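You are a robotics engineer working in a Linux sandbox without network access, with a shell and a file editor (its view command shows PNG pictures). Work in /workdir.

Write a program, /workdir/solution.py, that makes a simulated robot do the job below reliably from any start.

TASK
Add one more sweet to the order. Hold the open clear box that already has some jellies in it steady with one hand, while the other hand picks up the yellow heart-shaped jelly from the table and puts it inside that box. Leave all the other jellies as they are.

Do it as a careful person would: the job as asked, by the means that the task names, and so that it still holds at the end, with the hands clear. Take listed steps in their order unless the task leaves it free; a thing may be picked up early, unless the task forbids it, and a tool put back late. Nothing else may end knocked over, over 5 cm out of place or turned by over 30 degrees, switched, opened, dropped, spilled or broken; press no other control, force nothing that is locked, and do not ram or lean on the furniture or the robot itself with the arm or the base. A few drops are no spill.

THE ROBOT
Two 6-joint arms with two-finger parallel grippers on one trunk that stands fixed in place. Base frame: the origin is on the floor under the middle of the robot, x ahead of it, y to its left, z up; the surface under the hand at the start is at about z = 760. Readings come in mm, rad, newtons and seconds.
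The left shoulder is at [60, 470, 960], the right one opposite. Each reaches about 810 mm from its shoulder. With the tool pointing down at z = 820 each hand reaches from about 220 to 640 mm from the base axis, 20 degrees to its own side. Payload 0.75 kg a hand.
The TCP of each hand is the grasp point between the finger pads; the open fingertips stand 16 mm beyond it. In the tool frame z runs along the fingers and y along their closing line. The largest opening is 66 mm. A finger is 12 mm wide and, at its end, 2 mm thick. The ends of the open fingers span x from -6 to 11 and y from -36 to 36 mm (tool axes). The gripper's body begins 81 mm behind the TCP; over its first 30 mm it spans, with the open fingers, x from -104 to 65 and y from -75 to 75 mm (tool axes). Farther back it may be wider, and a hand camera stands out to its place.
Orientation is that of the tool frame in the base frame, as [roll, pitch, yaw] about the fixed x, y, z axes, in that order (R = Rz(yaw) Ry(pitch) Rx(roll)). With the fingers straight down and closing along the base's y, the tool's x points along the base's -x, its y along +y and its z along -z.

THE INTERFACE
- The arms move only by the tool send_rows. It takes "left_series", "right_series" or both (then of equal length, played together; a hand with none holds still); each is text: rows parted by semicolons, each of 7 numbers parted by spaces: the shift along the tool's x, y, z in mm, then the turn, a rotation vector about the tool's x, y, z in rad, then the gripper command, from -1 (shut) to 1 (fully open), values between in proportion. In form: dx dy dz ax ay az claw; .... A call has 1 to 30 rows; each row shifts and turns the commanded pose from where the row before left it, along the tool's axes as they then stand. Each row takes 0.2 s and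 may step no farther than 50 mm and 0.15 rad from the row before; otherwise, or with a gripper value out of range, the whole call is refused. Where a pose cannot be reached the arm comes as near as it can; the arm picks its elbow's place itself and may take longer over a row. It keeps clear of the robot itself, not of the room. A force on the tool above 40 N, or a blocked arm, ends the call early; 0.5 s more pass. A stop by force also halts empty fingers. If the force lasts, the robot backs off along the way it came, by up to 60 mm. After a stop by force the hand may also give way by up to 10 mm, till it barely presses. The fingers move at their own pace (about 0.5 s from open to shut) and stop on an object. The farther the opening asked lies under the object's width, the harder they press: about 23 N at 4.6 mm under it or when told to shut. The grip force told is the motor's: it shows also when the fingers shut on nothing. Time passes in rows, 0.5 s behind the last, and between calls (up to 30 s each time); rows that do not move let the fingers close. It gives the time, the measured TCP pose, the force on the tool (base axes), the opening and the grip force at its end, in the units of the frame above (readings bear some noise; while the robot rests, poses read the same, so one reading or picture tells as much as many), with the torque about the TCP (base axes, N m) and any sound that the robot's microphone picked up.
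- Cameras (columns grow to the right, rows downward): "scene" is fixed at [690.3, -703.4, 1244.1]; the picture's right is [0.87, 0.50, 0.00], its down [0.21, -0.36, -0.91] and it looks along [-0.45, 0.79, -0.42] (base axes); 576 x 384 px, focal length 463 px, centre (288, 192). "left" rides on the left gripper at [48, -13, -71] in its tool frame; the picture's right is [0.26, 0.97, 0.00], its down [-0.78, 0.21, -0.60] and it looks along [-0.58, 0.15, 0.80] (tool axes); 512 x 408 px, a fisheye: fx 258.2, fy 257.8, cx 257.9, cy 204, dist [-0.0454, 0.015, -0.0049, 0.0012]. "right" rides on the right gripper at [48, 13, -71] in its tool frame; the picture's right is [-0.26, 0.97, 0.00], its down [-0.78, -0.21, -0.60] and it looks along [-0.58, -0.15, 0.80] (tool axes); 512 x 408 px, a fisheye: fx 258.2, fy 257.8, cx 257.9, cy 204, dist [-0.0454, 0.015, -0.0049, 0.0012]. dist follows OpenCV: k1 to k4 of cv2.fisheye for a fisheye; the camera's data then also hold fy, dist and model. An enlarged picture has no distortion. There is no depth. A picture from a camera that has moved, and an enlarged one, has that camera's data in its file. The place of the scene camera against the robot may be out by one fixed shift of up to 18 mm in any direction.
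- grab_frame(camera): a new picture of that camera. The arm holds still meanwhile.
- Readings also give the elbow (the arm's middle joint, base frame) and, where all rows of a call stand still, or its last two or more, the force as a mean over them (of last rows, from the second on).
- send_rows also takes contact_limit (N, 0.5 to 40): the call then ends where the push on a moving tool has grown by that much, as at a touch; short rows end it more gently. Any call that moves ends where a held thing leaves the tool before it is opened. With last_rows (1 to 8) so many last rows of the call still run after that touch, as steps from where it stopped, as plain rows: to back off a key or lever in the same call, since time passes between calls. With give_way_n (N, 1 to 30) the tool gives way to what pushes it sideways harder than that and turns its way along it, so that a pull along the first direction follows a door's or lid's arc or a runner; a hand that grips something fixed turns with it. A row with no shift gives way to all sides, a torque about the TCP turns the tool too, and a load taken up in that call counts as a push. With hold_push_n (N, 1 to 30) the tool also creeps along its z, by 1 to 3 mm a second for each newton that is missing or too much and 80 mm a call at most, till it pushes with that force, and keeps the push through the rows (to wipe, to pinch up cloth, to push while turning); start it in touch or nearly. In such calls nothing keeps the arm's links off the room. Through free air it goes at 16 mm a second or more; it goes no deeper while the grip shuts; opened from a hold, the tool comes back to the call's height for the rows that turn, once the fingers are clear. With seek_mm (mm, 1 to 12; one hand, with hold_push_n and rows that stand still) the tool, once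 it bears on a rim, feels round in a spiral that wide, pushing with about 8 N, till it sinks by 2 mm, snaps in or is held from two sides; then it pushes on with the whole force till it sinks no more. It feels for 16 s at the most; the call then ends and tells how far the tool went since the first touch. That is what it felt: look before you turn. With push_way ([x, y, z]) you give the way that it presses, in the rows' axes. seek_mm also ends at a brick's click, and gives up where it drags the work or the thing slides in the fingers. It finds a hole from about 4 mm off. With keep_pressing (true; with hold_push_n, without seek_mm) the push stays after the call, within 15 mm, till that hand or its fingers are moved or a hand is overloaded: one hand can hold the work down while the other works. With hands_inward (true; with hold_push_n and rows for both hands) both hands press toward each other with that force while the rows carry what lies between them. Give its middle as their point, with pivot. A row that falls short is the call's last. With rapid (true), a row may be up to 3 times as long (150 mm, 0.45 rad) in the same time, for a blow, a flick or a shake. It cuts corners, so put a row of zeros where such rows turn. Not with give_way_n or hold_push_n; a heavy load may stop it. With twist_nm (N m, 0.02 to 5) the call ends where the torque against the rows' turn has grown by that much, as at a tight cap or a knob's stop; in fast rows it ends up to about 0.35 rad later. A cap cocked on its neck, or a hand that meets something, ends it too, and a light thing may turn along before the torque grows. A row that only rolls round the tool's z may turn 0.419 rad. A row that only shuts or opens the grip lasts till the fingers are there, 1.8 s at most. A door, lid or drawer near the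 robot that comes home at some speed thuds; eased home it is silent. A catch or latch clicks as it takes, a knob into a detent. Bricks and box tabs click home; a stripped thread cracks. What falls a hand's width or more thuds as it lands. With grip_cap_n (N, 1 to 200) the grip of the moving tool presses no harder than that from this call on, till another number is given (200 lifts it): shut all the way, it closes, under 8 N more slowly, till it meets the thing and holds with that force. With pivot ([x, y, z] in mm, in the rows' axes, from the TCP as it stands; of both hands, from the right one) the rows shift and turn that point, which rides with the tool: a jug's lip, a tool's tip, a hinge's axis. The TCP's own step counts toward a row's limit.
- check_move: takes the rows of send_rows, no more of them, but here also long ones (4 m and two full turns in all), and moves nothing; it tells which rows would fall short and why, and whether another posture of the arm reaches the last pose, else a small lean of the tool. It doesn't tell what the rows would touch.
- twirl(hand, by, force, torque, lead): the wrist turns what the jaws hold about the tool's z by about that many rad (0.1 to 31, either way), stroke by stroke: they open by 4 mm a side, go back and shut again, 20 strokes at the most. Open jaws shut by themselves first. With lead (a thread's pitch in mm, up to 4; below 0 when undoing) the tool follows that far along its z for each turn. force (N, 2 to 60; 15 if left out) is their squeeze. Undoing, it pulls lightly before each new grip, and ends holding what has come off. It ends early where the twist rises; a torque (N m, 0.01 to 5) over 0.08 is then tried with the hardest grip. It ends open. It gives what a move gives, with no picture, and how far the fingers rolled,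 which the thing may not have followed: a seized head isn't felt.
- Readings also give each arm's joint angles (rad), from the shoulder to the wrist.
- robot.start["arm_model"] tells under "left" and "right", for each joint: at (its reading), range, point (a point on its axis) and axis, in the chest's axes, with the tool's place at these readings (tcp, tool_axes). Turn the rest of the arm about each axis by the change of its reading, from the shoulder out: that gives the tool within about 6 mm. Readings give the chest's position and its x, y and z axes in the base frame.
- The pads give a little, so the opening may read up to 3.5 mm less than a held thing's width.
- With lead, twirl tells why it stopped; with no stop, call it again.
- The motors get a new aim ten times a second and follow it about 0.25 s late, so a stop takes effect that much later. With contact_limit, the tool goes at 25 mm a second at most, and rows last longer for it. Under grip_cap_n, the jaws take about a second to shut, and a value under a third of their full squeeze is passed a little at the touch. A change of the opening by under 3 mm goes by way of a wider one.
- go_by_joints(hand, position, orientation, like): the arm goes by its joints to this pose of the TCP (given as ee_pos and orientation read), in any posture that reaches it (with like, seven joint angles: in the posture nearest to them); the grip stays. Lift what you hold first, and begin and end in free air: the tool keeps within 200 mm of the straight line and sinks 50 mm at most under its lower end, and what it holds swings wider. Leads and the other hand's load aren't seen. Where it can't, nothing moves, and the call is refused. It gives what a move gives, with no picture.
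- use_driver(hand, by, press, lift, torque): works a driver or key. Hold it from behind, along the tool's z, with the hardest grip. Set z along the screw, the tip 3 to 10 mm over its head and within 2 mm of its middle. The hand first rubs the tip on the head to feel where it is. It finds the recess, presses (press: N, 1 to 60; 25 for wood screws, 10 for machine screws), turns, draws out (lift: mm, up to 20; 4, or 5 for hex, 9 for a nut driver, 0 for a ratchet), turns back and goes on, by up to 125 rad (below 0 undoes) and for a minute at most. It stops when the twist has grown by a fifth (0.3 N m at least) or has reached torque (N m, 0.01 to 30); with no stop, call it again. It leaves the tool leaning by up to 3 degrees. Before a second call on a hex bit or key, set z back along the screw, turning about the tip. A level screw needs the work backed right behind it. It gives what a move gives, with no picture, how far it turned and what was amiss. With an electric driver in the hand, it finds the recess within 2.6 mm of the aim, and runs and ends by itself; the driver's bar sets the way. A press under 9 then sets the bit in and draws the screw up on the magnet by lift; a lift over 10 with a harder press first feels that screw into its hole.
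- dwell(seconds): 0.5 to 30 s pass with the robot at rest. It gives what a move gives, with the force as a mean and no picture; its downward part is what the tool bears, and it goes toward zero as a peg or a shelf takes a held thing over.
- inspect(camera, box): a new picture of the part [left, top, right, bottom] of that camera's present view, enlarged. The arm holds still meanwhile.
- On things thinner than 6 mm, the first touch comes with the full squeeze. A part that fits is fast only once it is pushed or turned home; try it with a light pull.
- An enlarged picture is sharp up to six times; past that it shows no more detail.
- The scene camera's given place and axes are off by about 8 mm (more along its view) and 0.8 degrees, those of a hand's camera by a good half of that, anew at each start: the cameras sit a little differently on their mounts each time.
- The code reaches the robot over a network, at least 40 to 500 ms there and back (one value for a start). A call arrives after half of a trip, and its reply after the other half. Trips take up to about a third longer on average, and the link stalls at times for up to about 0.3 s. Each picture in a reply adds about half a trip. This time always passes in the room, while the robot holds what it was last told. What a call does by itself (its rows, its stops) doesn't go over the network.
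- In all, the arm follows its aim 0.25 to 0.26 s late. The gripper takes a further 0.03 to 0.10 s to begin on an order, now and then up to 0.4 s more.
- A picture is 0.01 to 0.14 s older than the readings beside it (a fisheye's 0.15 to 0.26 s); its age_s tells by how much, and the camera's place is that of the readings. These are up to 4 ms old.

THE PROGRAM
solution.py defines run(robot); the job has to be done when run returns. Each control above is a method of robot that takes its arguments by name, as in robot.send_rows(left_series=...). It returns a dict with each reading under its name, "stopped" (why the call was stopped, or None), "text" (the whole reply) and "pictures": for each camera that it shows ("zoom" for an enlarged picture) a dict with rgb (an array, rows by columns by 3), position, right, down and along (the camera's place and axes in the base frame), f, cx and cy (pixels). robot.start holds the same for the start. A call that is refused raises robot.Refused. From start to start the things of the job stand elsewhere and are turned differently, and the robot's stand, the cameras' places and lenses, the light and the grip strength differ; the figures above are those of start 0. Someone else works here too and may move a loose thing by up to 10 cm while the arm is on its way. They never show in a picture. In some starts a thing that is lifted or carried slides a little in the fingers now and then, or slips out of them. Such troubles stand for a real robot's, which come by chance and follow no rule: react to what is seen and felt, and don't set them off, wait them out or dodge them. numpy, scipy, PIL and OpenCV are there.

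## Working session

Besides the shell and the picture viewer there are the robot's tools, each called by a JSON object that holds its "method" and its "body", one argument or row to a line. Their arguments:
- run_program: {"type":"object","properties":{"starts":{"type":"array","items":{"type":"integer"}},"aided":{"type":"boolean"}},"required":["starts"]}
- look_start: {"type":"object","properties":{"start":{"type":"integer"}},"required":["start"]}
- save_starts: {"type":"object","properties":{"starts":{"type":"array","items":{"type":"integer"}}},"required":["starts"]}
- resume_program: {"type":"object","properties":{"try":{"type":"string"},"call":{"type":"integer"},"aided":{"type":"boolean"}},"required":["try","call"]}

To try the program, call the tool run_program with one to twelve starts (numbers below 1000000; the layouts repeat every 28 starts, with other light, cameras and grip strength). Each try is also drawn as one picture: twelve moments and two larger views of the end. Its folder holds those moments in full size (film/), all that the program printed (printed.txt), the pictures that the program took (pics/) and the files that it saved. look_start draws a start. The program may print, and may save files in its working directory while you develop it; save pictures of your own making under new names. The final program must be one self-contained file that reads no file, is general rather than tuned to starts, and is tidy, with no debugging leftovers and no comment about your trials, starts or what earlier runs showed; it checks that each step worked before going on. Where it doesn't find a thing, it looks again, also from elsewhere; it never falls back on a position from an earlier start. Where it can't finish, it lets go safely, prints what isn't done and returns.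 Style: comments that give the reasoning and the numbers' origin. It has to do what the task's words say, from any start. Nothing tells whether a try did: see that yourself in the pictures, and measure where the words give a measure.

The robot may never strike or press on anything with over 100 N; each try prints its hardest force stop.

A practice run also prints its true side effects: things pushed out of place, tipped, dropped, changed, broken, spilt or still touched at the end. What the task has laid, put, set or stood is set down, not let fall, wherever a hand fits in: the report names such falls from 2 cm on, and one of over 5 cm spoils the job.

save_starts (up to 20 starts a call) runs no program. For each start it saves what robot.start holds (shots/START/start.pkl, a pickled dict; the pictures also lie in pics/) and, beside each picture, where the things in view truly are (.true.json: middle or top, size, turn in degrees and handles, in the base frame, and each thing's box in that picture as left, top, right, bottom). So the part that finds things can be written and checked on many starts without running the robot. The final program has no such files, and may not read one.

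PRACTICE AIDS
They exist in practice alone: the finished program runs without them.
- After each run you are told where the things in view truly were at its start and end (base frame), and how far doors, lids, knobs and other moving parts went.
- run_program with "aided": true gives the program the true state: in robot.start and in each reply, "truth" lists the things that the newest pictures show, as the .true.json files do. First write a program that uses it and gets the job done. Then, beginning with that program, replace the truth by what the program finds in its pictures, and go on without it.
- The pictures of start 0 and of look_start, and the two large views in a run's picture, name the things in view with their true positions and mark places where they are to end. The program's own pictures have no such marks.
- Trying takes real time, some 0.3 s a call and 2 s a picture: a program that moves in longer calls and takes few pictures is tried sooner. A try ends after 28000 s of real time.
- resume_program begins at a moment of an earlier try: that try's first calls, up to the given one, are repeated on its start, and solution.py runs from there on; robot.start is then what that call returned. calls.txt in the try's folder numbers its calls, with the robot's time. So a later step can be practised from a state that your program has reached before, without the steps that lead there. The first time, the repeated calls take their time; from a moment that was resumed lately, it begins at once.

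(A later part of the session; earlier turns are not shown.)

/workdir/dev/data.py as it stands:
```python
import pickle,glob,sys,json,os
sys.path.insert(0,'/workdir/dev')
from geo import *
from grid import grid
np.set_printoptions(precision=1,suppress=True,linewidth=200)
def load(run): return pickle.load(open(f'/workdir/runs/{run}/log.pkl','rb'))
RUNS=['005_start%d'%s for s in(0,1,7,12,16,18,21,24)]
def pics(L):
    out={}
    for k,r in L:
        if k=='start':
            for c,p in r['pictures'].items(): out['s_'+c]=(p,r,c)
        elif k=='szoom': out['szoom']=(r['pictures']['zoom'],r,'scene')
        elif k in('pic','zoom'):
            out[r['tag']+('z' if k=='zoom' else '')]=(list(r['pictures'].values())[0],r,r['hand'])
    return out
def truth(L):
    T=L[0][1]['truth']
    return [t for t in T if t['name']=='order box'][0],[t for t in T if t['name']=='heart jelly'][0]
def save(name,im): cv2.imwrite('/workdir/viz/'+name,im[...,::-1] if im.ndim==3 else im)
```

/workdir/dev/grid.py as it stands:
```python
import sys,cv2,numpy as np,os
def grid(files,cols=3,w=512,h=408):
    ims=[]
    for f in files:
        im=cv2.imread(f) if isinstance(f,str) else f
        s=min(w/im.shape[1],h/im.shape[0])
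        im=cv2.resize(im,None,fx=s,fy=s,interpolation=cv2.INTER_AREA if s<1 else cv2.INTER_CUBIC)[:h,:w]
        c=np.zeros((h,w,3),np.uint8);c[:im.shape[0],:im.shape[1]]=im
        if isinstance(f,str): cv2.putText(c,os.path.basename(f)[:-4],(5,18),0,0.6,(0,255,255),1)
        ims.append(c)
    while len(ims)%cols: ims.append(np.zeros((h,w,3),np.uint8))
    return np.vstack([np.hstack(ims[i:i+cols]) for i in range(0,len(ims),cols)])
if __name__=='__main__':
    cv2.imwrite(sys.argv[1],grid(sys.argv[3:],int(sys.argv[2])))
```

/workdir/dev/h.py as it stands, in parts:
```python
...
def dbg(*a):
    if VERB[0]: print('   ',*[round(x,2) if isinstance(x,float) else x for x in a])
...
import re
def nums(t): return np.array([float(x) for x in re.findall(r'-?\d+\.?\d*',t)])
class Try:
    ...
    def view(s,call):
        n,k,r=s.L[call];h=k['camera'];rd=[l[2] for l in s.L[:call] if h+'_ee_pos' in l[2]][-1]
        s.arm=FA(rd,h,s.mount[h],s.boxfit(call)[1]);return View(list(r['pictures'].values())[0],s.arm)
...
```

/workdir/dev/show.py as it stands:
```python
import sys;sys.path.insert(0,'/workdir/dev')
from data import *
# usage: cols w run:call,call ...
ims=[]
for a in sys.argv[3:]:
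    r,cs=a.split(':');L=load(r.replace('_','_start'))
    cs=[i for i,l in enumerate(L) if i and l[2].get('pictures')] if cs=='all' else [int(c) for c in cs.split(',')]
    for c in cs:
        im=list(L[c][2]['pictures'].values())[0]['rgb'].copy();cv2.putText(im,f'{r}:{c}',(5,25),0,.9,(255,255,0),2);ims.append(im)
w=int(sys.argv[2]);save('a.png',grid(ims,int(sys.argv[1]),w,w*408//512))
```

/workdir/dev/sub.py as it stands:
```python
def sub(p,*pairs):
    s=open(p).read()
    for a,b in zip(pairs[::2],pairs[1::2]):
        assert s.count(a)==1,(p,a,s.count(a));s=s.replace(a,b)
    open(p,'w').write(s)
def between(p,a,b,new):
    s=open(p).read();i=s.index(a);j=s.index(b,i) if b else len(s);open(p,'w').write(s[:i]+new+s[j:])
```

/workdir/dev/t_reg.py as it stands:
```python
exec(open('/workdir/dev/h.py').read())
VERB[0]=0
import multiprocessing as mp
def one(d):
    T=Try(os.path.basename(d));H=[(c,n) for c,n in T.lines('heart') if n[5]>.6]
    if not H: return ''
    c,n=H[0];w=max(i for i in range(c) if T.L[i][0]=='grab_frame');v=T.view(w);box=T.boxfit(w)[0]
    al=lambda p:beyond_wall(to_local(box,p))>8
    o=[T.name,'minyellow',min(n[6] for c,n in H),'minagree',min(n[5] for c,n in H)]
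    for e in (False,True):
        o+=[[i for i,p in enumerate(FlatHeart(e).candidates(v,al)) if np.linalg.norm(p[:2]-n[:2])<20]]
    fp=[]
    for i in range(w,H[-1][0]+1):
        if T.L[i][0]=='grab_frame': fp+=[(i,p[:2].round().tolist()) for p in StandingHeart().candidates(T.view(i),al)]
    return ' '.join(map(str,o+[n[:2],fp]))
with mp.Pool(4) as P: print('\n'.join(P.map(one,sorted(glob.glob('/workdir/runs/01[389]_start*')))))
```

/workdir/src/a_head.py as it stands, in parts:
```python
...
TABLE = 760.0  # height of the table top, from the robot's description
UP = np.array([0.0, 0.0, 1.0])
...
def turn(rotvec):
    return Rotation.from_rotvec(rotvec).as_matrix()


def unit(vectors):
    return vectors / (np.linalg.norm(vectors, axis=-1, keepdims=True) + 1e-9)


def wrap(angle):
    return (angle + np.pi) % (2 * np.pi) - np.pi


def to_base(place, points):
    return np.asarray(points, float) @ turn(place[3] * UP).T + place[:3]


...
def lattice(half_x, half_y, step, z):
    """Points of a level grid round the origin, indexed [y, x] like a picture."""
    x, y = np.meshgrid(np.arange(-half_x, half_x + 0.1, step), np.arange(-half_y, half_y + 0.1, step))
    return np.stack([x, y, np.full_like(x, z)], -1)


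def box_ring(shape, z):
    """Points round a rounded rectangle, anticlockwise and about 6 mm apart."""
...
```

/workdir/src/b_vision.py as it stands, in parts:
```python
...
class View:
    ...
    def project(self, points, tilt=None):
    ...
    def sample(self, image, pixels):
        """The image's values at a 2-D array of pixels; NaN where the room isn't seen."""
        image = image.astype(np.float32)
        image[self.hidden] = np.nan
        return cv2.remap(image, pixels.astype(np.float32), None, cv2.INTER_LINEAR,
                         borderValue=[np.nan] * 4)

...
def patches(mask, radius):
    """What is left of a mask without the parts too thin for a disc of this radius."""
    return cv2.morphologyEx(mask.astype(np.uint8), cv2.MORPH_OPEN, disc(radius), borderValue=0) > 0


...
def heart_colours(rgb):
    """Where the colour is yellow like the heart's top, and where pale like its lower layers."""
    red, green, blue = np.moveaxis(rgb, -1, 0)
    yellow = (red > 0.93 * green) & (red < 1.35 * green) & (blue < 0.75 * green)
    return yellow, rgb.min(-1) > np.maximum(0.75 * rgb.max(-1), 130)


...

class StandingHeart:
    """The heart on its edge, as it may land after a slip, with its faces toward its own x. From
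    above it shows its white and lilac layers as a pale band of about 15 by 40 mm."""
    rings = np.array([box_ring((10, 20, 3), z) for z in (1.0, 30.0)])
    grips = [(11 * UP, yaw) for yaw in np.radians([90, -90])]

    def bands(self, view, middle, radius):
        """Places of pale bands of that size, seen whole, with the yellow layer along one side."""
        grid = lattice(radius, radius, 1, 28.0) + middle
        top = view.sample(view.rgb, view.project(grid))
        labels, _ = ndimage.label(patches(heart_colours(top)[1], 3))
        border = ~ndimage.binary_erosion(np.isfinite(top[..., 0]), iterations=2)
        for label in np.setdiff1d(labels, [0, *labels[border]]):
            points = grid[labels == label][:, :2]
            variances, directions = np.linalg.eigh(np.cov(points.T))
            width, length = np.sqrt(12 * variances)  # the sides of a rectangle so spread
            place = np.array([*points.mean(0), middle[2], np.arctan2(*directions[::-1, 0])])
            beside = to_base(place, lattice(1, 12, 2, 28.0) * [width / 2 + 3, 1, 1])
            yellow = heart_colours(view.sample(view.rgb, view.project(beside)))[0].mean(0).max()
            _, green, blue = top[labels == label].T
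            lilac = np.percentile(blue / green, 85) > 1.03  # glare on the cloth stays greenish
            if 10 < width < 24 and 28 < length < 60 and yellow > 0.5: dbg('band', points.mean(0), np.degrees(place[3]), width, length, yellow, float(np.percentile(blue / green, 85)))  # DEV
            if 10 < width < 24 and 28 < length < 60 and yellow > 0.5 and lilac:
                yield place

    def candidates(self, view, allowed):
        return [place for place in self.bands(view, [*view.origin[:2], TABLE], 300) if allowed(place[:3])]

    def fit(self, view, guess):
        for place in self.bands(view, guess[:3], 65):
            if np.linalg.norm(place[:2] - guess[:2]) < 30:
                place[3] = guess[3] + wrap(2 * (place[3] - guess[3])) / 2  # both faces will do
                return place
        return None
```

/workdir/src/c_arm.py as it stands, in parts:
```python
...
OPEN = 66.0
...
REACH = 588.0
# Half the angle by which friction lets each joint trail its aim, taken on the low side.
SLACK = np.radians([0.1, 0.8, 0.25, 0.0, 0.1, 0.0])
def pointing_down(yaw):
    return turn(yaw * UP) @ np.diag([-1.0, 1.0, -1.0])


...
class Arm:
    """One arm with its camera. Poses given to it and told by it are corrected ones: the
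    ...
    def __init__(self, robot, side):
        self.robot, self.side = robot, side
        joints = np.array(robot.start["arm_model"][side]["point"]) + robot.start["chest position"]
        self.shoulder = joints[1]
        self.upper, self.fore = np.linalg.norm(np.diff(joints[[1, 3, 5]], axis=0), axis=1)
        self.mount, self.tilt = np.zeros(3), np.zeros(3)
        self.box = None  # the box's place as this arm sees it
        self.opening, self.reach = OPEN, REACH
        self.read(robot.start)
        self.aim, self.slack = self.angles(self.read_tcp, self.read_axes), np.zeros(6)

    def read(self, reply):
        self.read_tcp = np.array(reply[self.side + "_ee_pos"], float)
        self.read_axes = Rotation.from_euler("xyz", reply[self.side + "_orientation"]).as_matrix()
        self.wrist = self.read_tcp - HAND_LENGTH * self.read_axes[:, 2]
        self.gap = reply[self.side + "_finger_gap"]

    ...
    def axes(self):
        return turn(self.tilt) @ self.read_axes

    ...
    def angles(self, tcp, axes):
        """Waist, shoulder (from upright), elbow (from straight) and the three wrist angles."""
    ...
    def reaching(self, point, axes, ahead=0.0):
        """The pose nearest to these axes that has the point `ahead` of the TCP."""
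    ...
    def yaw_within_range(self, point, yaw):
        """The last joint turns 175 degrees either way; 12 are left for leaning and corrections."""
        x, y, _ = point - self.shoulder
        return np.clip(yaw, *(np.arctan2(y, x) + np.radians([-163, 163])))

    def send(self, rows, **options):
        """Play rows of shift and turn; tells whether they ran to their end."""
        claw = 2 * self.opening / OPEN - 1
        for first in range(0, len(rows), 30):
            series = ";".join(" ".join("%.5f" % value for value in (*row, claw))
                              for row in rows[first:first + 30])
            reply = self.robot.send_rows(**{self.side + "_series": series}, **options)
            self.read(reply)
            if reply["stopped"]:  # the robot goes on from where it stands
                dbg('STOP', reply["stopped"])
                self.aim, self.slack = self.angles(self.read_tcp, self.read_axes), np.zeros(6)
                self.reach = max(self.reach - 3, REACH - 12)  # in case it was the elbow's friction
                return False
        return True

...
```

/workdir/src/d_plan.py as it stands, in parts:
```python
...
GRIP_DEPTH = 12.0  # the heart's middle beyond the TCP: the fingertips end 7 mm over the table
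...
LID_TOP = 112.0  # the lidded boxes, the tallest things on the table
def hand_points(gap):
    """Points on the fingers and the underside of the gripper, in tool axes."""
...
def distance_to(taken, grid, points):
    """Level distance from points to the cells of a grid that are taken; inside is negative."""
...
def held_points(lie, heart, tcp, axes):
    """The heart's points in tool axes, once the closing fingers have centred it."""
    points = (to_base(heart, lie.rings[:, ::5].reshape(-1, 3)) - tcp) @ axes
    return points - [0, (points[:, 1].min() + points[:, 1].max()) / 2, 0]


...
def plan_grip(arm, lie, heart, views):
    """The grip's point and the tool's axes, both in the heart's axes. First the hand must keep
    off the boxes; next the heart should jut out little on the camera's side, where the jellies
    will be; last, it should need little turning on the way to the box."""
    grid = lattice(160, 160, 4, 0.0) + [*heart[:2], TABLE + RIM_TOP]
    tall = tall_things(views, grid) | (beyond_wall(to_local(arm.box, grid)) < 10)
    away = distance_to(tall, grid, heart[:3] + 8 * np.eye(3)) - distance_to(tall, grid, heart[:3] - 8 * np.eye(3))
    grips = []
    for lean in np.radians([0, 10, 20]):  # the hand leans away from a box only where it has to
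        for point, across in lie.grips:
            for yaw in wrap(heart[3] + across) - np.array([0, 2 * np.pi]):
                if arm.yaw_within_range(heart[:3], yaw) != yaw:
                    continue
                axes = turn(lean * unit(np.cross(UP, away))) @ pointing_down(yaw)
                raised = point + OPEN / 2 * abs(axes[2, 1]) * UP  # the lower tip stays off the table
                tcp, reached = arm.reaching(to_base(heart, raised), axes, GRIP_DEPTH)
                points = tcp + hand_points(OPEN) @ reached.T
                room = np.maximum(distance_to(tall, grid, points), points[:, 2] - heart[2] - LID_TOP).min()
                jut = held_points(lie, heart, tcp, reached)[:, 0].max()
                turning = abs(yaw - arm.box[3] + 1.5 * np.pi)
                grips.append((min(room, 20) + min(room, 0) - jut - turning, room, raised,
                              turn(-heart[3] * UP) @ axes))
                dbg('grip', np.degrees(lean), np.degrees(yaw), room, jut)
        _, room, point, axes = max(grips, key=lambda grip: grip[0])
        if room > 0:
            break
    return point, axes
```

{"method": "run_program", "body": {
  "starts": [0,1,3,4,31,40],
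  "aided": true
}}

```text
start 0: the program ran to its end; ended at 437 s after 212 calls; force stops 0; side effects: side heart was dropped, not set down; heart jelly was let fall 8 cm into its place; picture: runs/020_start0/film.png
truly, at the start (base frame, mm): order box middle [430.0, -147.0, 808.0], turned 55.0 degrees; heart jelly middle [428.0, 112.0, 769.0]; flower jelly middle [367.0, -166.0, 793.0]; swirl jelly middle [367.0, -166.0, 774.0]; shell jelly middle [451.0, -166.0, 794.0]; daisy jelly middle [435.0, -96.0, 792.0]; flower jelly middle [406.0, -136.0, 772.0]; star jelly middle [413.0, -196.0, 773.0]; heart jelly middle [435.0, -96.0, 772.0]; rose jelly middle [453.0, -167.0, 773.0]; flower jelly middle [527.0, 29.0, 794.0]; ring jelly middle [457.0, -230.0, 774.0]; dahlia jelly middle [483.0, -124.0, 773.0]; barcode sticker middle [540.0, -195.0, 806.0], turned 62.0 degrees; ring jelly middle [527.0, 28.0, 774.0]; daisy jelly middle [497.0, -198.0, 772.0]
truly, at the end (base frame, mm): order box middle [428.0, -149.0, 808.0], turned 55.0 degrees; heart jelly middle [399.0, 79.0, 775.0]; flower jelly middle [365.0, -168.0, 793.0]; swirl jelly middle [365.0, -169.0, 774.0]; shell jelly middle [449.0, -169.0, 794.0]; star jelly middle [411.0, -199.0, 773.0]; flower jelly middle [404.0, -139.0, 772.0]; ring jelly middle [454.0, -234.0, 774.0]; daisy jelly middle [432.0, -98.0, 792.0]; rose jelly middle [451.0, -169.0, 773.0]; barcode sticker middle [538.0, -195.0, 806.0], turned 62.0 degrees; daisy jelly middle [495.0, -202.0, 772.0]; heart jelly middle [432.0, -98.0, 772.0]; dessert fork middle [425.0, -355.0, 764.0], turned 76.0 degrees; dahlia jelly middle [481.0, -126.0, 773.0]; flower jelly middle [526.0, -157.0, 772.0]
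Not done: the heart is not in the box, because it couldn't be picked up and carried over.

start 1: the program ran to its end; ended at 275 s after 95 calls; force stops 0; side effects: none; picture: runs/020_start1/film.png
truly, at the start (base frame, mm): order box middle [480.0, -97.0, 808.0], turned 55.0 degrees; heart jelly middle [382.0, 149.0, 769.0]; flower jelly middle [417.0, -116.0, 793.0]; swirl jelly middle [417.0, -116.0, 774.0]; flower jelly middle [456.0, -86.0, 772.0]; star jelly middle [463.0, -146.0, 773.0]; shell jelly middle [501.0, -116.0, 794.0]; daisy jelly middle [485.0, -46.0, 792.0]; heart jelly middle [485.0, -46.0, 772.0]; rose jelly middle [503.0, -117.0, 773.0]; ring jelly middle [507.0, -180.0, 774.0]; dahlia jelly middle [533.0, -74.0, 773.0]; daisy jelly middle [547.0, -148.0, 772.0]; barcode sticker middle [590.0, -145.0, 806.0], turned 62.0 degrees; dessert fork middle [475.0, -305.0, 764.0], turned 76.0 degrees; flower jelly middle [578.0, -105.0, 772.0]
truly, at the end (base frame, mm): order box middle [479.0, -97.0, 808.0], turned 55.0 degrees; heart jelly middle [431.0, -52.0, 772.0]; flower jelly middle [416.0, -114.0, 793.0]; swirl jelly middle [416.0, -115.0, 774.0]; star jelly middle [462.0, -145.0, 773.0]; dessert fork middle [475.0, -305.0, 764.0], turned 76.0 degrees; shell jelly middle [500.0, -115.0, 794.0]; ring jelly middle [505.0, -179.0, 774.0]; flower jelly middle [456.0, -84.0, 772.0]; rose jelly middle [502.0, -116.0, 773.0]; daisy jelly middle [484.0, -44.0, 792.0]; daisy jelly middle [546.0, -148.0, 772.0]; barcode sticker middle [589.0, -144.0, 806.0], turned 62.0 degrees; heart jelly middle [484.0, -45.0, 772.0]; dahlia jelly middle [533.0, -73.0, 773.0]; crumpled tissue middle [558.0, -372.0, 772.0]

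start 3: the program ran to its end; ended at 177 s after 67 calls; force stops 1, the hardest at 40 N; side effects: side heart was dropped, not set down; heart jelly was let fall 11 cm into its place; picture: runs/020_start3/film.png
truly, at the start (base frame, mm): order box middle [430.0, -47.0, 808.0], turned 55.0 degrees; heart jelly middle [343.0, 167.0, 769.0]; flower jelly middle [367.0, -66.0, 793.0]; swirl jelly middle [367.0, -66.0, 774.0]; shell jelly middle [451.0, -66.0, 794.0]; star jelly middle [413.0, -96.0, 773.0]; flower jelly middle [406.0, -36.0, 772.0]; daisy jelly middle [435.0, 4.0, 792.0]; rose jelly middle [453.0, -67.0, 773.0]; ring jelly middle [457.0, -130.0, 774.0]; heart jelly middle [435.0, 4.0, 772.0]; barcode sticker middle [540.0, -95.0, 806.0], turned 62.0 degrees; daisy jelly middle [497.0, -98.0, 772.0]; dahlia jelly middle [483.0, -24.0, 773.0]; flower jelly middle [527.0, 129.0, 794.0]; flower jelly middle [528.0, -55.0, 772.0]
truly, at the end (base frame, mm): order box middle [434.0, -52.0, 808.0], turned 56.0 degrees; heart jelly middle [399.0, 197.0, 769.0]; dessert fork middle [425.0, -255.0, 764.0], turned 76.0 degrees; flower jelly middle [370.0, -74.0, 793.0]; star jelly middle [416.0, -108.0, 773.0]; ring jelly middle [461.0, -143.0, 774.0]; swirl jelly middle [370.0, -75.0, 774.0]; shell jelly middle [454.0, -72.0, 794.0]; flower jelly middle [527.0, 129.0, 794.0]; crumpled tissue middle [508.0, -322.0, 772.0]; rose jelly middle [457.0, -73.0, 773.0]; flower jelly middle [409.0, -44.0, 772.0]; daisy jelly middle [501.0, -107.0, 772.0]; barcode sticker middle [546.0, -98.0, 806.0], turned 63.0 degrees; ring jelly middle [527.0, 128.0, 774.0]; order box lid middle [619.0, 124.0, 870.0], turned 118.0 degrees
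The heart is in the box, but it slipped from the fingers and fell there.

start 4: the program ran to its end; ended at 423 s after 223 calls; force stops 0; side effects: side heart was dropped, not set down; heart jelly was let fall 7 cm into its place; picture: runs/020_start4/film.png
truly, at the start (base frame, mm): order box middle [430.0, -147.0, 808.0], turned 55.0 degrees; heart jelly middle [358.0, 172.0, 769.0]; flower jelly middle [367.0, -166.0, 793.0]; swirl jelly middle [367.0, -166.0, 774.0]; daisy jelly middle [435.0, -96.0, 792.0]; flower jelly middle [406.0, -136.0, 772.0]; shell jelly middle [451.0, -166.0, 794.0]; heart jelly middle [435.0, -96.0, 772.0]; star jelly middle [413.0, -196.0, 773.0]; rose jelly middle [453.0, -167.0, 773.0]; dahlia jelly middle [483.0, -124.0, 773.0]; ring jelly middle [457.0, -230.0, 774.0]; flower jelly middle [527.0, 29.0, 794.0]; daisy jelly middle [497.0, -198.0, 772.0]; barcode sticker middle [540.0, -195.0, 806.0], turned 62.0 degrees; shell jelly middle [545.0, -24.0, 794.0]
truly, at the end (base frame, mm): order box middle [430.0, -147.0, 808.0], turned 55.0 degrees; heart jelly middle [369.0, 72.0, 775.0]; flower jelly middle [367.0, -166.0, 793.0]; swirl jelly middle [367.0, -166.0, 774.0]; shell jelly middle [451.0, -166.0, 794.0]; star jelly middle [413.0, -196.0, 773.0]; flower jelly middle [406.0, -136.0, 772.0]; ring jelly middle [457.0, -230.0, 774.0]; rose jelly middle [453.0, -167.0, 773.0]; daisy jelly middle [435.0, -96.0, 792.0]; barcode sticker middle [540.0, -195.0, 806.0], turned 62.0 degrees; daisy jelly middle [497.0, -198.0, 772.0]; dessert fork middle [425.0, -355.0, 764.0], turned 76.0 degrees; heart jelly middle [435.0, -96.0, 772.0]; dahlia jelly middle [483.0, -124.0, 773.0]; flower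 jelly middle [528.0, -155.0, 772.0]
Not done: the heart is not in the box, because it couldn't be picked up and carried over.

start 31: the program ran to its end; ended at 266 s after 118 calls; force stops 1, the hardest at 56 N; side effects: none; picture: runs/020_start31/film.png
truly, at the start (base frame, mm): order box middle [430.0, -47.0, 808.0], turned 55.0 degrees; heart jelly middle [343.0, 167.0, 769.0]; flower jelly middle [367.0, -66.0, 793.0]; flower jelly middle [527.0, 129.0, 794.0]; order box lid middle [619.0, 124.0, 870.0], turned 118.0 degrees; ring jelly middle [527.0, 128.0, 774.0]; swirl jelly middle [367.0, -66.0, 774.0]; box lid middle [621.0, 119.0, 858.0], turned 116.0 degrees; daisy jelly middle [435.0, 4.0, 792.0]; dahlia jelly middle [576.0, 149.0, 795.0]; shell jelly middle [545.0, 75.0, 794.0]; shell jelly middle [451.0, -66.0, 794.0]; star jelly middle [413.0, -96.0, 773.0]; flower jelly middle [406.0, -36.0, 772.0]; heart jelly middle [435.0, 4.0, 772.0]; star jelly middle [577.0, 153.0, 773.0]
truly, at the end (base frame, mm): order box middle [431.0, -47.0, 808.0], turned 55.0 degrees; heart jelly middle [385.0, 20.0, 772.0]; dessert fork middle [425.0, -255.0, 764.0], turned 76.0 degrees; flower jelly middle [368.0, -66.0, 793.0]; star jelly middle [414.0, -96.0, 773.0]; ring jelly middle [458.0, -130.0, 774.0]; swirl jelly middle [368.0, -67.0, 774.0]; shell jelly middle [452.0, -65.0, 794.0]; flower jelly middle [527.0, 129.0, 794.0]; crumpled tissue middle [508.0, -322.0, 772.0]; rose jelly middle [454.0, -66.0, 773.0]; flower jelly middle [407.0, -36.0, 772.0]; barcode sticker middle [541.0, -94.0, 806.0], turned 62.0 degrees; daisy jelly middle [499.0, -98.0, 772.0]; ring jelly middle [527.0, 128.0, 774.0]; order box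 lid middle [619.0, 124.0, 870.0], turned 118.0 degrees

start 40: the program ran to its end; ended at 277 s after 101 calls; force stops 0; side effects: none; picture: runs/020_start40/film.png
truly, at the start (base frame, mm): order box middle [480.0, -97.0, 808.0], turned 55.0 degrees; heart jelly middle [380.0, 102.0, 769.0]; daisy jelly middle [485.0, -46.0, 792.0]; flower jelly middle [417.0, -116.0, 793.0]; heart jelly middle [485.0, -46.0, 772.0]; flower jelly middle [456.0, -86.0, 772.0]; flower jelly middle [577.0, 79.0, 794.0]; swirl jelly middle [417.0, -116.0, 774.0]; shell jelly middle [501.0, -116.0, 794.0]; ring jelly middle [577.0, 78.0, 774.0]; shell jelly middle [595.0, 25.0, 794.0]; dahlia jelly middle [533.0, -74.0, 773.0]; order box lid middle [669.0, 74.0, 870.0], turned 118.0 degrees; rose jelly middle [503.0, -117.0, 773.0]; ring jelly middle [595.0, 25.0, 774.0]; star jelly middle [463.0, -146.0, 773.0]
truly, at the end (base frame, mm): order box middle [483.0, -95.0, 808.0], turned 54.0 degrees; heart jelly middle [445.0, -37.0, 772.0]; flower jelly middle [420.0, -113.0, 793.0]; swirl jelly middle [420.0, -114.0, 774.0]; star jelly middle [466.0, -143.0, 773.0]; dessert fork middle [475.0, -305.0, 764.0], turned 76.0 degrees; shell jelly middle [504.0, -114.0, 794.0]; ring jelly middle [509.0, -178.0, 774.0]; flower jelly middle [460.0, -83.0, 772.0]; rose jelly middle [506.0, -115.0, 773.0]; daisy jelly middle [488.0, -44.0, 792.0]; daisy jelly middle [550.0, -146.0, 772.0]; barcode sticker middle [593.0, -143.0, 806.0], turned 61.0 degrees; heart jelly middle [488.0, -44.0, 772.0]; crumpled tissue middle [558.0, -372.0, 772.0]; dahlia jelly middle [536.0, -72.0, 773.0]
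```

```bash
cd /workdir && for s in 0 4 3 31; do echo == $s; grep -v ' go ' runs/020_start$s/dbg.txt | grep -B3 -A70 'injected' | grep -v '\] box\|\] free\|\] heart.* 0\.[0-5][0-9]* \[' | cut -c1-190 | head -22; done
```

```text
== 0
[38] fingers left 29.5
[38] plan [ 8.  66.  28.1] [ 2.8 18.6 89.1] 1.5 [-25.2 -19.3   2.8] [12.9 19.3 21.9]
[45] fingers left 50.5
[45] STOP injected stand ......... [410.6 100.1 867.3]
[49] fingers left 0.0
[52] new area 68.0
[62] band [430.5 109. ] 149.26 16.91 32.45 1.0 1.18
[63] band [430.2 108.8] 154.81 14.61 31.51 0.69 1.24
[67] grip 0.0 -115.19 -0.34 20.0
[67] grip 0.0 64.81 1.78 20.0
[67] grip 10.0 -115.19 14.04 20.03
[67] grip 10.0 64.81 16.38 20.02
[70] band [431.1 104.4] 138.92 15.62 30.66 1.0 1.21
[73] fingers left 66.0
[84] band [431.3 109.1] 148.67 17.55 33.18 1.0 1.17
[85] band [430.6 108.9] 154.09 14.65 31.84 0.69 1.25
[89] grip 0.0 -115.91 -0.19 20.0
[89] grip 0.0 64.09 1.99 20.0
[89] grip 10.0 -115.91 14.56 20.87
[89] grip 10.0 64.09 14.29 20.76
[92] band [432.8 103.7] 142.73 14.69 28.2 1.0 1.2
[94] band [429.6 101.2] 144.94 15.81 28.24 1.0 1.21
== 4
[37] fingers left 29.4
[37] plan [ 8.  66.  26.8] [ 1.4 18.6 88.9] 1.42 [-23.8 -19.1   4.7] [14.7 19.1 23.7]
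[44] fingers left 50.6
[44] STOP injected stand ......... [384.9  88.9 868.5]
[49] fingers left 0.0
[52] new area 28.0
[62] band [386.3  90.3] -76.25 23.54 36.57 1.0 1.08
[63] band [385.4  89.9] -75.5 23.54 35.52 1.0 1.15
[67] grip 0.0 14.5 6.79 20.0
[67] grip 0.0 -165.5 6.55 20.0
[70] band [385.2  87.5] -72.84 19.65 37.44 1.0 1.14
[73] fingers left 65.8
[84] band [386.1  90.5] -76.27 23.71 36.36 1.0 1.07
[95] band [389.5  91.3] -72.63 18.48 37.36 1.0 1.12
[96] band [388.8  90.8] -72.56 19.11 37.39 1.0 1.19
[101] grip 0.0 17.44 2.03 20.0
[101] grip 0.0 -162.56 2.51 20.0
[104] band [385.3  87.6] -73.01 19.43 36.94 1.0 1.14
[107] fingers left 65.8
[118] band [385.8  90.5] -77.14 23.7 36.2 1.0 1.08
[119] band [385.5  89.9] -73.19 23.33 34.97 1.0 1.14
[123] grip 0.0 16.81 6.14 20.0
== 3
[37] fingers left 30.3
[37] plan [24.  76.  17.2] [-8.  0. 86.] 4.0 [-25.4 -19.    2.3] [13.1 19.  21.6]
[46] fingers left 50.1
[46] STOP injected stand ......... [377.6 216.2 883.2]
[54] fingers left 0.0
[57] STOP stopped in row 7 (left hand): the force on the tool passed its limit at 40 N (the readings are from after the stop); the commanded pose is now the measured one
[61] new area 672.0
[65] fingers right 46.2
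== 31
[37] fingers left 28.9
[37] plan [28. 74. 18.] [-8.  0. 86.] 4.83 [-22.  -19.1   3.5] [16.6 19.1 22.5]
[46] fingers left 50.0
[46] STOP injected stand ......... [371.3 198.4 884.4]
[54] fingers left 0.0
[64] STOP stopped in row 7 (left hand): the force on the tool passed its limit at 56 N (the readings are from after the stop); the commanded pose is now the measured one
[68] new area 28.0
[81] heart [401.2 196.8 760.8] 166.18 1.0 0.97 [96.7 35.6 35.6 30. ]
[85] grip 0.0 -58.82 8.0 15.07
[85] grip 0.0 31.18 18.76 15.05
[85] grip 0.0 121.18 20.06 23.41
[85] grip 0.0 -148.82 19.32 23.09
[87] heart [403.1 190.3 762.5] 164.76 1.0 1.0 [100.   40.   47.8  31.1]
[89] heart [400.3 187.6 761. ] 164.27 1.0 1.0 [100.   43.3  50.   61.1]
[91] heart [399.  186.  760.2] 164.18 1.0 1.0 [100.   44.4  38.9  32.2]
[93] heart [398.  185.3 759.9] 164.27 1.0 1.0 [100.   50.   46.7  31.1]
[93] grip off [ 0.9 -0.9 -0. ]
[94] fingers left 31.8
[96] fingers left 31.8
[96] plan [24.  76.  17.6] [-8.  0. 86.] 4.32 [-22.2 -19.3   3. ] [15.9 19.3 22.1]
[107] release at [24.  76.3 16.5]
[108] fingers left 45.5
```

```bash
cd /workdir && sed -n '/^\[37\]/,/^\[61\] new/p' runs/020_start3/dbg.txt | grep -v '\] box' | cut -c1-150; python - <<'EOF'
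exec(open('/workdir/dev/h.py').read())
T=Try('020_3')
for i in range(38,61):
    r=T.L[i][2]
    if 'left_ee_pos' in r: print(i,np.degrees(r['left_joint angles']).round(),r['left_ee_pos'])
EOF
python dev/show.py 4 400 020_0:62,70,72,96 020_4:62,70,72,106
```

```text
[37] fingers left 30.3
[37] plan [24.  76.  17.2] [-8.  0. 86.] 4.0 [-25.4 -19.    2.3] [13.1 19.  21.6]
[38]  go left [394.4 215.8 910. ] [0.4 0.1 3.1] reach 446.5 30.3
[39]  go left [394.4 215.8 895. ] [ 0.4 -1.5 -0.5] reach 360.6 30.3
[42]  go left [394.4 215.8 880. ] [-4.5 -1.  -2.6] reach 274.8 30.3
[43]  go left [394.4 215.8 865. ] [-2.3 -4.8 10.5] reach 249.1 30.3
[44]  go left [394.4 215.8 865. ] [-9.2 -4.  13.8] reach 235.7 30.3
[45]  go left [394.4 215.8 865. ] [-16.7   0.3  18.2] reach 222.1 30.3
[46] fingers left 50.1
[46] STOP injected stand ......... [377.6 216.2 883.2]
[49]  go left [394.4 215.8 940. ] [34.6 77.2 11.5] reach 455.1 0.0
[51]  go left [394.4 215.8 940. ] [-99.3  -6.1  -5.9] reach 515.3 0.0
[53]  go left [394.4 215.8 940. ] [-118.9  -41.1   -6.1] reach 532.9 0.0
[54] fingers left 0.0
[56]  go left [ 407.3    2.7 1055.7] [ -82.7  111.4 -171.9] reach 550.9 65.7
[57] STOP stopped in row 7 (left hand): the force on the tool passed its limit at 40 N (the readings are from after the stop); the commanded pose is n
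[60]  go left [ 413.6   -5.7 1027.6] [ 4.5  3.9 -6.3] reach 585.4 65.7
[61] free [432.4 -50.4 762.9] 0.4
[61] new area 672.0
38 [37. 17.  0. 96. -0. 66. -0.] [397.7, 215.5, 913.1]
39 [ 37.   7.   0. 118.  -0.  30.   0.] [397.4, 213.9, 895.5]
40 [ 51.   8.   0. 127. -73.  31.  84.] [396.8, 213.2, 893.7]
41 [  45.    7.    0.  138. -136.   23.  142.] [394.4, 213.0, 885.8]
42 [  38.    6.    0.  137. -176.   11.  176.] [391.8, 214.5, 879.2]
43 [  39.   11.    0.  143. -175.   34.  175.] [393.5, 210.8, 877.7]
44 [  40.   12.    0.  145. -175.   42.  175.] [386.5, 211.6, 881.1]
45 [  40.   12.    0.  148. -175.   48.  175.] [378.8, 215.9, 885.5]
46 [  40.   12.    0.  148. -175.   48.  175.] [378.7, 216.1, 885.5]
47 [  56.   42.    0.  133. -132.  116.   92.] [385.1, 226.8, 946.2]
48 [  55.   46.    0.  125. -126.  125.   79.] [384.5, 231.4, 958.2]
49 [ 51.  46.   0.  94. -82. 118. -11.] [428.2, 293.1, 952.4]
50 [ 60.  42.   0.  75. -28. 125. -23.] [299.9, 212.0, 932.3]
51 [ 60.  41.   0.  75. -27. 125. -21.] [296.3, 209.5, 933.4]
52 [ 60.  41.   0.  74. -23. 125. -20.] [289.3, 204.3, 933.3]
53 [ 60.  42.   0.  68. -15. 125. -11.] [277.1, 174.5, 932.9]
54 [ 60.  42.   0.  68. -15. 125. -11.] [277.3, 174.0, 932.9]
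55 [ 61.  42.   0.  69. -13. 125. -12.] [270.2, 172.3, 930.4]
56 [ 63.  47.   0.  60. -23. 107. -65.] [326.7, 113.8, 883.8]
57 [ 66.  53.   0.  48. -19. 108. -73.] [311.1, 65.4, 867.4]
59 [  54.   39.    0.   42.   -3.   85. -153.] [410.7, 4.7, 1006.0]
60 [  53.   39.    0.   41.   -1.   81. -160.] [420.8, -2.2, 1022.0]
```

View /workdir/viz/a.png

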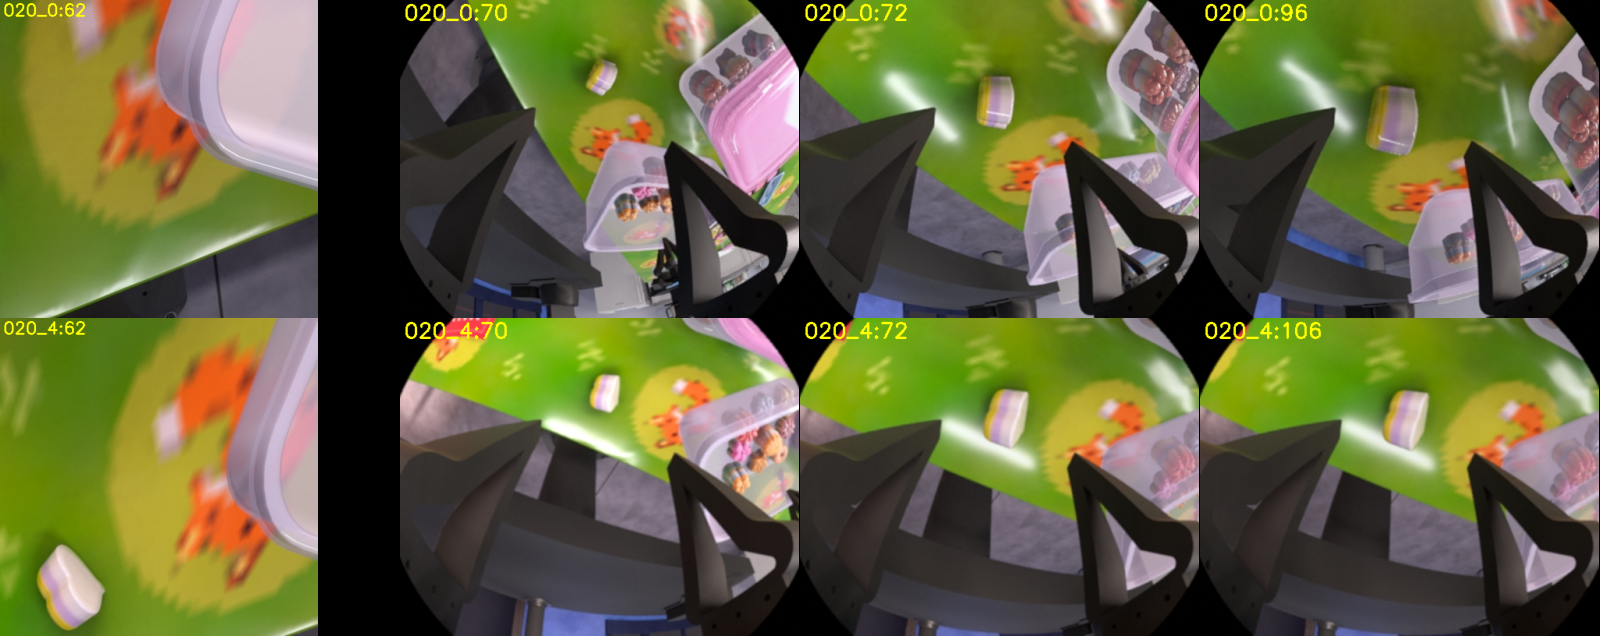

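```bash
cd /workdir && python - <<'EOF'
exec(open('/workdir/dev/h.py').read())
T=Try('020_3')
for i in (42,43,45,47,49,50,55,56):
    r=T.L[i][2];print(i,r['stopped'],'|',r['text'].split('clock')[0][:700].replace('\n',' '))
print(T.L[56][2].keys())
import collections
C=collections.Counter()
for d in sorted(glob.glob('/workdir/runs/01[389]_start*')):
    T=Try(os.path.basename(d))
    for i,l in enumerate(T.L):
        if l[0]=='send_rows':
            t=re.sub(r'-?\d+\.?\d*','N',l[2]['text'].split('clock')[0])[:200];C[t]+=1
            if C[t]<4 and len(t)>60: print(T.name,i,l[2]['text'].split('clock')[0][:300])
print(C)
EOF
```

```text
42 None | 
43 None | 
45 None | 
47 None | 
49 None | 
50 None | 
55 None | 
56 None | 
dict_keys(['stopped', 'text', 'clock', 'left_ee_pos', 'left_orientation', 'left_contact_force', 'left_mean force', 'left_moment', 'left_finger_gap', 'left_gripper_force', 'left_joint angles', 'left_elbow', 'right_ee_pos', 'right_orientation', 'right_contact_force', 'right_mean force', 'right_moment', 'right_finger_gap', 'right_gripper_force', 'right_joint angles', 'right_elbow', "left joints allow a turn about the tool's z of", 'chest position', 'chest axes', 'truth', 'pictures'])
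Counter({'': 1211})
```

```bash
cd /workdir && python - <<'EOF'
exec(open('/workdir/dev/h.py').read())
T=Try('020_3')
def extra(t): return [l for l in t.split('\n') if not re.match(r'(clock|left_|right_|chest|left joints allow|right joints allow)',l)]
for i in (42,43,45,47,49,50,55,56):
    r=T.L[i][2];print(i,[e[:400] for e in extra(r['text'])])
import collections
C=collections.Counter()
for d in sorted(glob.glob('/workdir/runs/01[389]_start*')):
    T=Try(os.path.basename(d))
    for i,l in enumerate(T.L):
        if l[0]=='send_rows':
          for e in extra(l[2]['text']):
            t=re.sub(r'-?\d+\.?\d*','N',e)[:100];C[t]+=1
            if C[t]<4 and len(t)>40: print(T.name,i,e[:300])
print(C)
print(T.L[0][2]['arm_model']['left']['range'])
J=np.array([np.degrees(l[2][h+'_joint angles']) for d in sorted(glob.glob('/workdir/runs/01[389]_start*')) for l in load(os.path.basename(d)) if 'left_ee_pos' in l[2] for h in ('left','right')]);print(J.min(0),J.max(0))
EOF
```

```text
42 []
43 ['left hand out of reach, approached as far as the arm can: row 9 (row 9: joint 4, 6 at its end (1 is at the shoulder); short by 2.0 mm and 0.052 rad)']
45 ['left hand out of reach, approached as far as the arm can: row 6 (row 6: joint 4, 6 at its end (1 is at the shoulder); short by 3.0 mm and 0.052 rad)']
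47 []
49 []
50 ['left hand out of reach, approached as far as the arm can: row 18 (row 18: joint 5 at its end (1 is at the shoulder); short by 10.0 mm and 0.052 rad)']
55 ['left hand out of reach, approached as far as the arm can: row 1 (row 1: joint 5 at its end (1 is at the shoulder); short by 5.0 mm and 0.017 rad)']
56 []
Counter({'heard: thud': 6})
[[-3.05433, 3.05433], [-1.81514, 1.22173], [0.0, 0.0], [0.03491, 3.10669], [-3.05433, 3.05433], [-1.8326, 2.19911], [-3.05433, 3.05433]]
[ -43.3   -6.8    0.    35.8  -13.9   40.1 -164.6] [ 63.8  62.3   0.  116.8   8.8 107.1  92.1]
```

```bash
cd /workdir && cat > dev/t_st.py <<'EOF'
exec(open('/workdir/dev/h.py').read())
class R: pass
T=Try('020_0');R.start=T.L[0][2];a=Arm(R,'left')
for i in (30,36,69):
    r=[l[2] for l in T.L[:i+1] if 'left_ee_pos' in l[2]][-1];a.read(r);print(np.degrees(a.angles(a.read_tcp,a.read_axes)),np.degrees(r['left_joint angles']))
ims=[]
for n,cs,p in [('020_0',(54,70,72,94,96),(430,105)),('020_4',(54,70,72,106),(385,88)),('019_43',(44,50,56,68),(370,42))]:
  T=Try(n)
  for c in cs:
    v=T.view(c);g=lattice(45,45,.25,28.)+[*p,760];t=np.nan_to_num(v.sample(v.rgb,v.project(g)))
    r,gr,b=np.moveaxis(t+10,-1,0)
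    li=np.log(b/gr)+.5*np.log(r/gr)
    im=np.vstack([t,np.repeat(np.clip(128+600*np.log(b/gr),0,255)[...,None],3,2)]).astype(np.uint8)
    ims.append(im)
save('a.png',tile(ims,7,220,440))
EOF
python dev/t_st.py
```

```text
[-40.5  50.2  60.3  -7.   71.2  83.4] [ 40.5  39.    0.   71.5   7.   71.2 -83.4]
[-40.9  55.9  64.1  -7.8  62.   83.9] [ 40.9  44.6   0.   75.4   7.8  61.9 -83.9]
[-46.8  34.1  72.7  -4.7  64.8  68.9] [ 46.8  22.8   0.   84.1   4.6  64.7 -69. ]
```

View /workdir/viz/a.png

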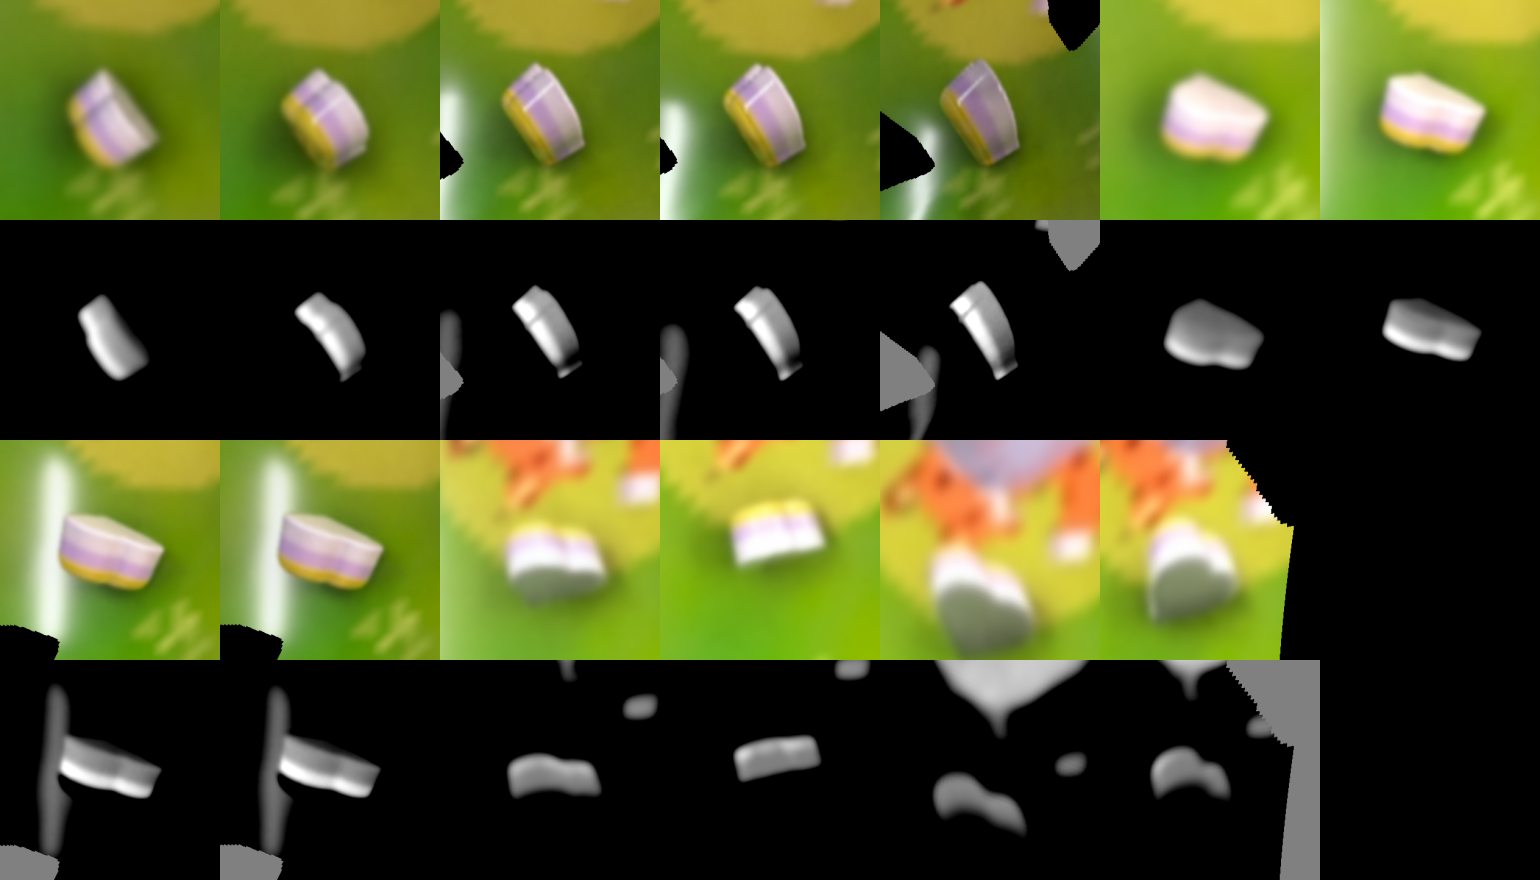

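```bash
cd /workdir && cat > /tmp/e.py <<'EOF'
exec(open('dev/sub.py').read())
p='src/b_vision.py'
between(p,'class StandingHeart',None,'''class StandingHeart:
    """The heart on its edge, as it may land after a slip, with its faces toward its own x. From
    above, its lilac middle layer is then a stripe some 35 mm long, beside the yellow one."""
    rings = np.array([box_ring((10, 20, 3), z) for z in (1.0, 30.0)])
    grips = [(11 * UP, yaw) for yaw in np.radians([0, 90, 180, 270])]

    def stripes(self, view, middle, radius):
        """The places of such stripes that a view shows whole."""
        grid = lattice(radius, radius, 1, 28.0) + middle
        red, green, blue = np.moveaxis(view.sample(view.rgb, view.project(grid)), -1, 0)
        labels, _ = ndimage.label(patches((np.minimum(red, blue) > 1.02 * green) & (red < 1.25 * blue), 1))
        border = ~ndimage.binary_erosion(np.isfinite(red), iterations=2)
        for label in np.setdiff1d(np.flatnonzero(np.bincount(labels.ravel()) > 80), [0, *labels[border]]):
            points = grid[labels == label][:, :2]
            variances, directions = np.linalg.eigh(np.cov(points.T))
            width, length = np.sqrt(12 * variances)  # the sides of a rectangle so spread
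            place = np.array([*points.mean(0), middle[2], np.arctan2(*directions[::-1, 0])])
            beside = to_base(place, lattice(1, 12, 2, 28.0) * [width / 2 + 3, 1, 1])
            yellow = heart_colours(view.sample(view.rgb, view.project(beside)))[0].mean(0).max()
            if width < 20 and 22 < length < 50 and yellow > 0.5:
                dbg('band', points.mean(0), np.degrees(place[3]), width, length, yellow)
                yield place

    def candidates(self, view, allowed):
        return [place for place in self.stripes(view, [*view.origin[:2], TABLE], 250) if allowed(place[:3])]

    def fit(self, view, guess):
        for place in self.stripes(view, guess[:3], 60):
            if np.linalg.norm(place[:2] - guess[:2]) < 30:
                place[3] = guess[3] + wrap(2 * (place[3] - guess[3])) / 2  # both faces will do
                return place
        return None


''')
p='src/c_arm.py'
sub(p,'''            if reply["stopped"]:  # the robot goes on from where it stands
''','''            if reply["stopped"] or "out of reach" in reply["text"]:  # it goes on from where it stands
''')
p='src/d_plan.py'
between(p,'''            for yaw in wrap(heart[3] + across)''','''        _, room, point, axes = max''','''            axes = turn(lean * unit(np.cross(UP, away))) @ pointing_down(heart[3] + across)
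            point = point + OPEN / 2 * abs(axes[2, 1]) * UP  # the lower fingertip stays off the table
            tcp, reached = arm.reaching(to_base(heart, point), axes, GRIP_DEPTH)
            *_, bend, roll = arm.angles(tcp, reached)
            if bend < BEND_RANGE and abs(roll) < ROLL_RANGE:
                points = tcp + hand_points(OPEN) @ reached.T
                room = np.maximum(distance_to(tall, grid, points), points[:, 2] - heart[2] - LID_TOP).min()
                jut = held_points(lie, heart, tcp, reached)[:, 0].max()
                grips.append((min(room, 20) + min(room, 0) - jut + roll, room, point, turn(-heart[3] * UP) @ axes))
                dbg('grip', np.degrees(lean), np.degrees(roll), room, jut)
''')
sub('src/c_arm.py','''        """The last joint turns 175 degrees either way; 12 are left for leaning and corrections."""
''','','np.radians([-163, 163])','np.array([-ROLL_RANGE, ROLL_RANGE])','''# Half the angle''','''# The wrist bends by 126 degrees and rolls by 175 either way; 12 are left for corrections.
BEND_RANGE, ROLL_RANGE = np.radians([114, 163])
# Half the angle''')
EOF
python /tmp/e.py; cat > dev/t_st.py <<'EOF'
exec(open('/workdir/dev/h.py').read())
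for n,cs,p in [('020_0',(54,63,70,72,94,96),(430,105)),('020_4',(54,63,70,72,106),(385,88)),('019_43',(44,50,54,56,68),(370,42))]:
  T=Try(n)
  for c in cs:
    print(n,c,end='');r=StandingHeart().fit(T.view(c),np.array([*p,760.,0]))
    if r is None: print(' none')
EOF
python dev/t_st.py; python dev/t_reg.py | cut -d' ' -f1,6- 
```

```text
020_0 54    band [427.9 109. ] 154.76 11.39 29.81 1.0
020_0 63    band [427.8 108.6] 154.88 13.42 31.2 1.0
020_0 70    band [429.8 104.6] 144.06 13.23 27.92 1.0
020_0 72    band [427.  101.3] 154.68 13.86 25.9 0.92
020_0 94    band [428.  101.2] 156.35 13.89 26.27 0.85
020_0 96    band [426.   99.8] 162.48 14.27 27.18 0.69
020_4 54    band [381.3  96.2] -72.17 9.71 32.85 1.0
020_4 63    band [380.8  95.1] -71.22 12.44 34.82 0.92
020_4 70    band [381.2  91.3] -68.13 10.05 35.15 1.0
020_4 72    band [380.2  89. ] -66.28 11.74 37.83 1.0
020_4 106    band [380.1  88.6] -67.23 12.19 37.76 1.0
019_43 44    band [370.6  41.4] -86.25 6.98 33.05 0.69
019_43 50    band [371.4  33.8] -99.83 6.58 31.58 1.0
019_43 54    band [369.5  33.7] -105.66 9.85 35.22 1.0
019_43 56 none
019_43 68 none
013_start11 [0] [0] [341.1 164.1] []
013_start15 [0] [0] [369.4 139.1] []
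013_start21 [0] [0] [459.6 140.9] []
013_start28 [0] [0] [456.  140.7] []
013_start29 [0] [0] [391.  157.5] []
013_start30 [0] [0] [474.8 250.1] []
013_start31 [0] [0] [346.8 176.6] []
013_start5 [0] [0] [456.2 227.2] []
018_start105 [0] [0] [459.4 139. ] []
018_start109 [0] [0] [403.  192.4] []
018_start119 [0] [0] [394.6 167.9] []
018_start32 [0] [0] [367.2 181.6] []
018_start33 [0] [0] [453.3 226.4] []
018_start34 [0] [0] [331.7 144.4] []
018_start35 [0] [0] [394.9 166.8] []
018_start36 [0] [0] [477.9 176.9] []
018_start37 [0] [0] [406.6 167.7] []
018_start38 [0] [0] [399.5 145.6] []
018_start39 [0] [0] [343.1 163.1] []
018_start40 [0] [0] [375.  107.3] []
019_start41 [0] [0] [423.6 191.2] []
019_start42 [0] [0] [332.3 176.5] []
019_start43 [0] [0] [367.3 138.6] []
019_start44 [0] [0] [315.7 207.6] []
019_start45 [0] [0] [427.1 132.4] []
019_start46 [0] [0] [428.3 157.8] []
019_start47 [0] [0] [317.4 193.8] []
019_start48 [0] [0] [356.5 171.7] []
```

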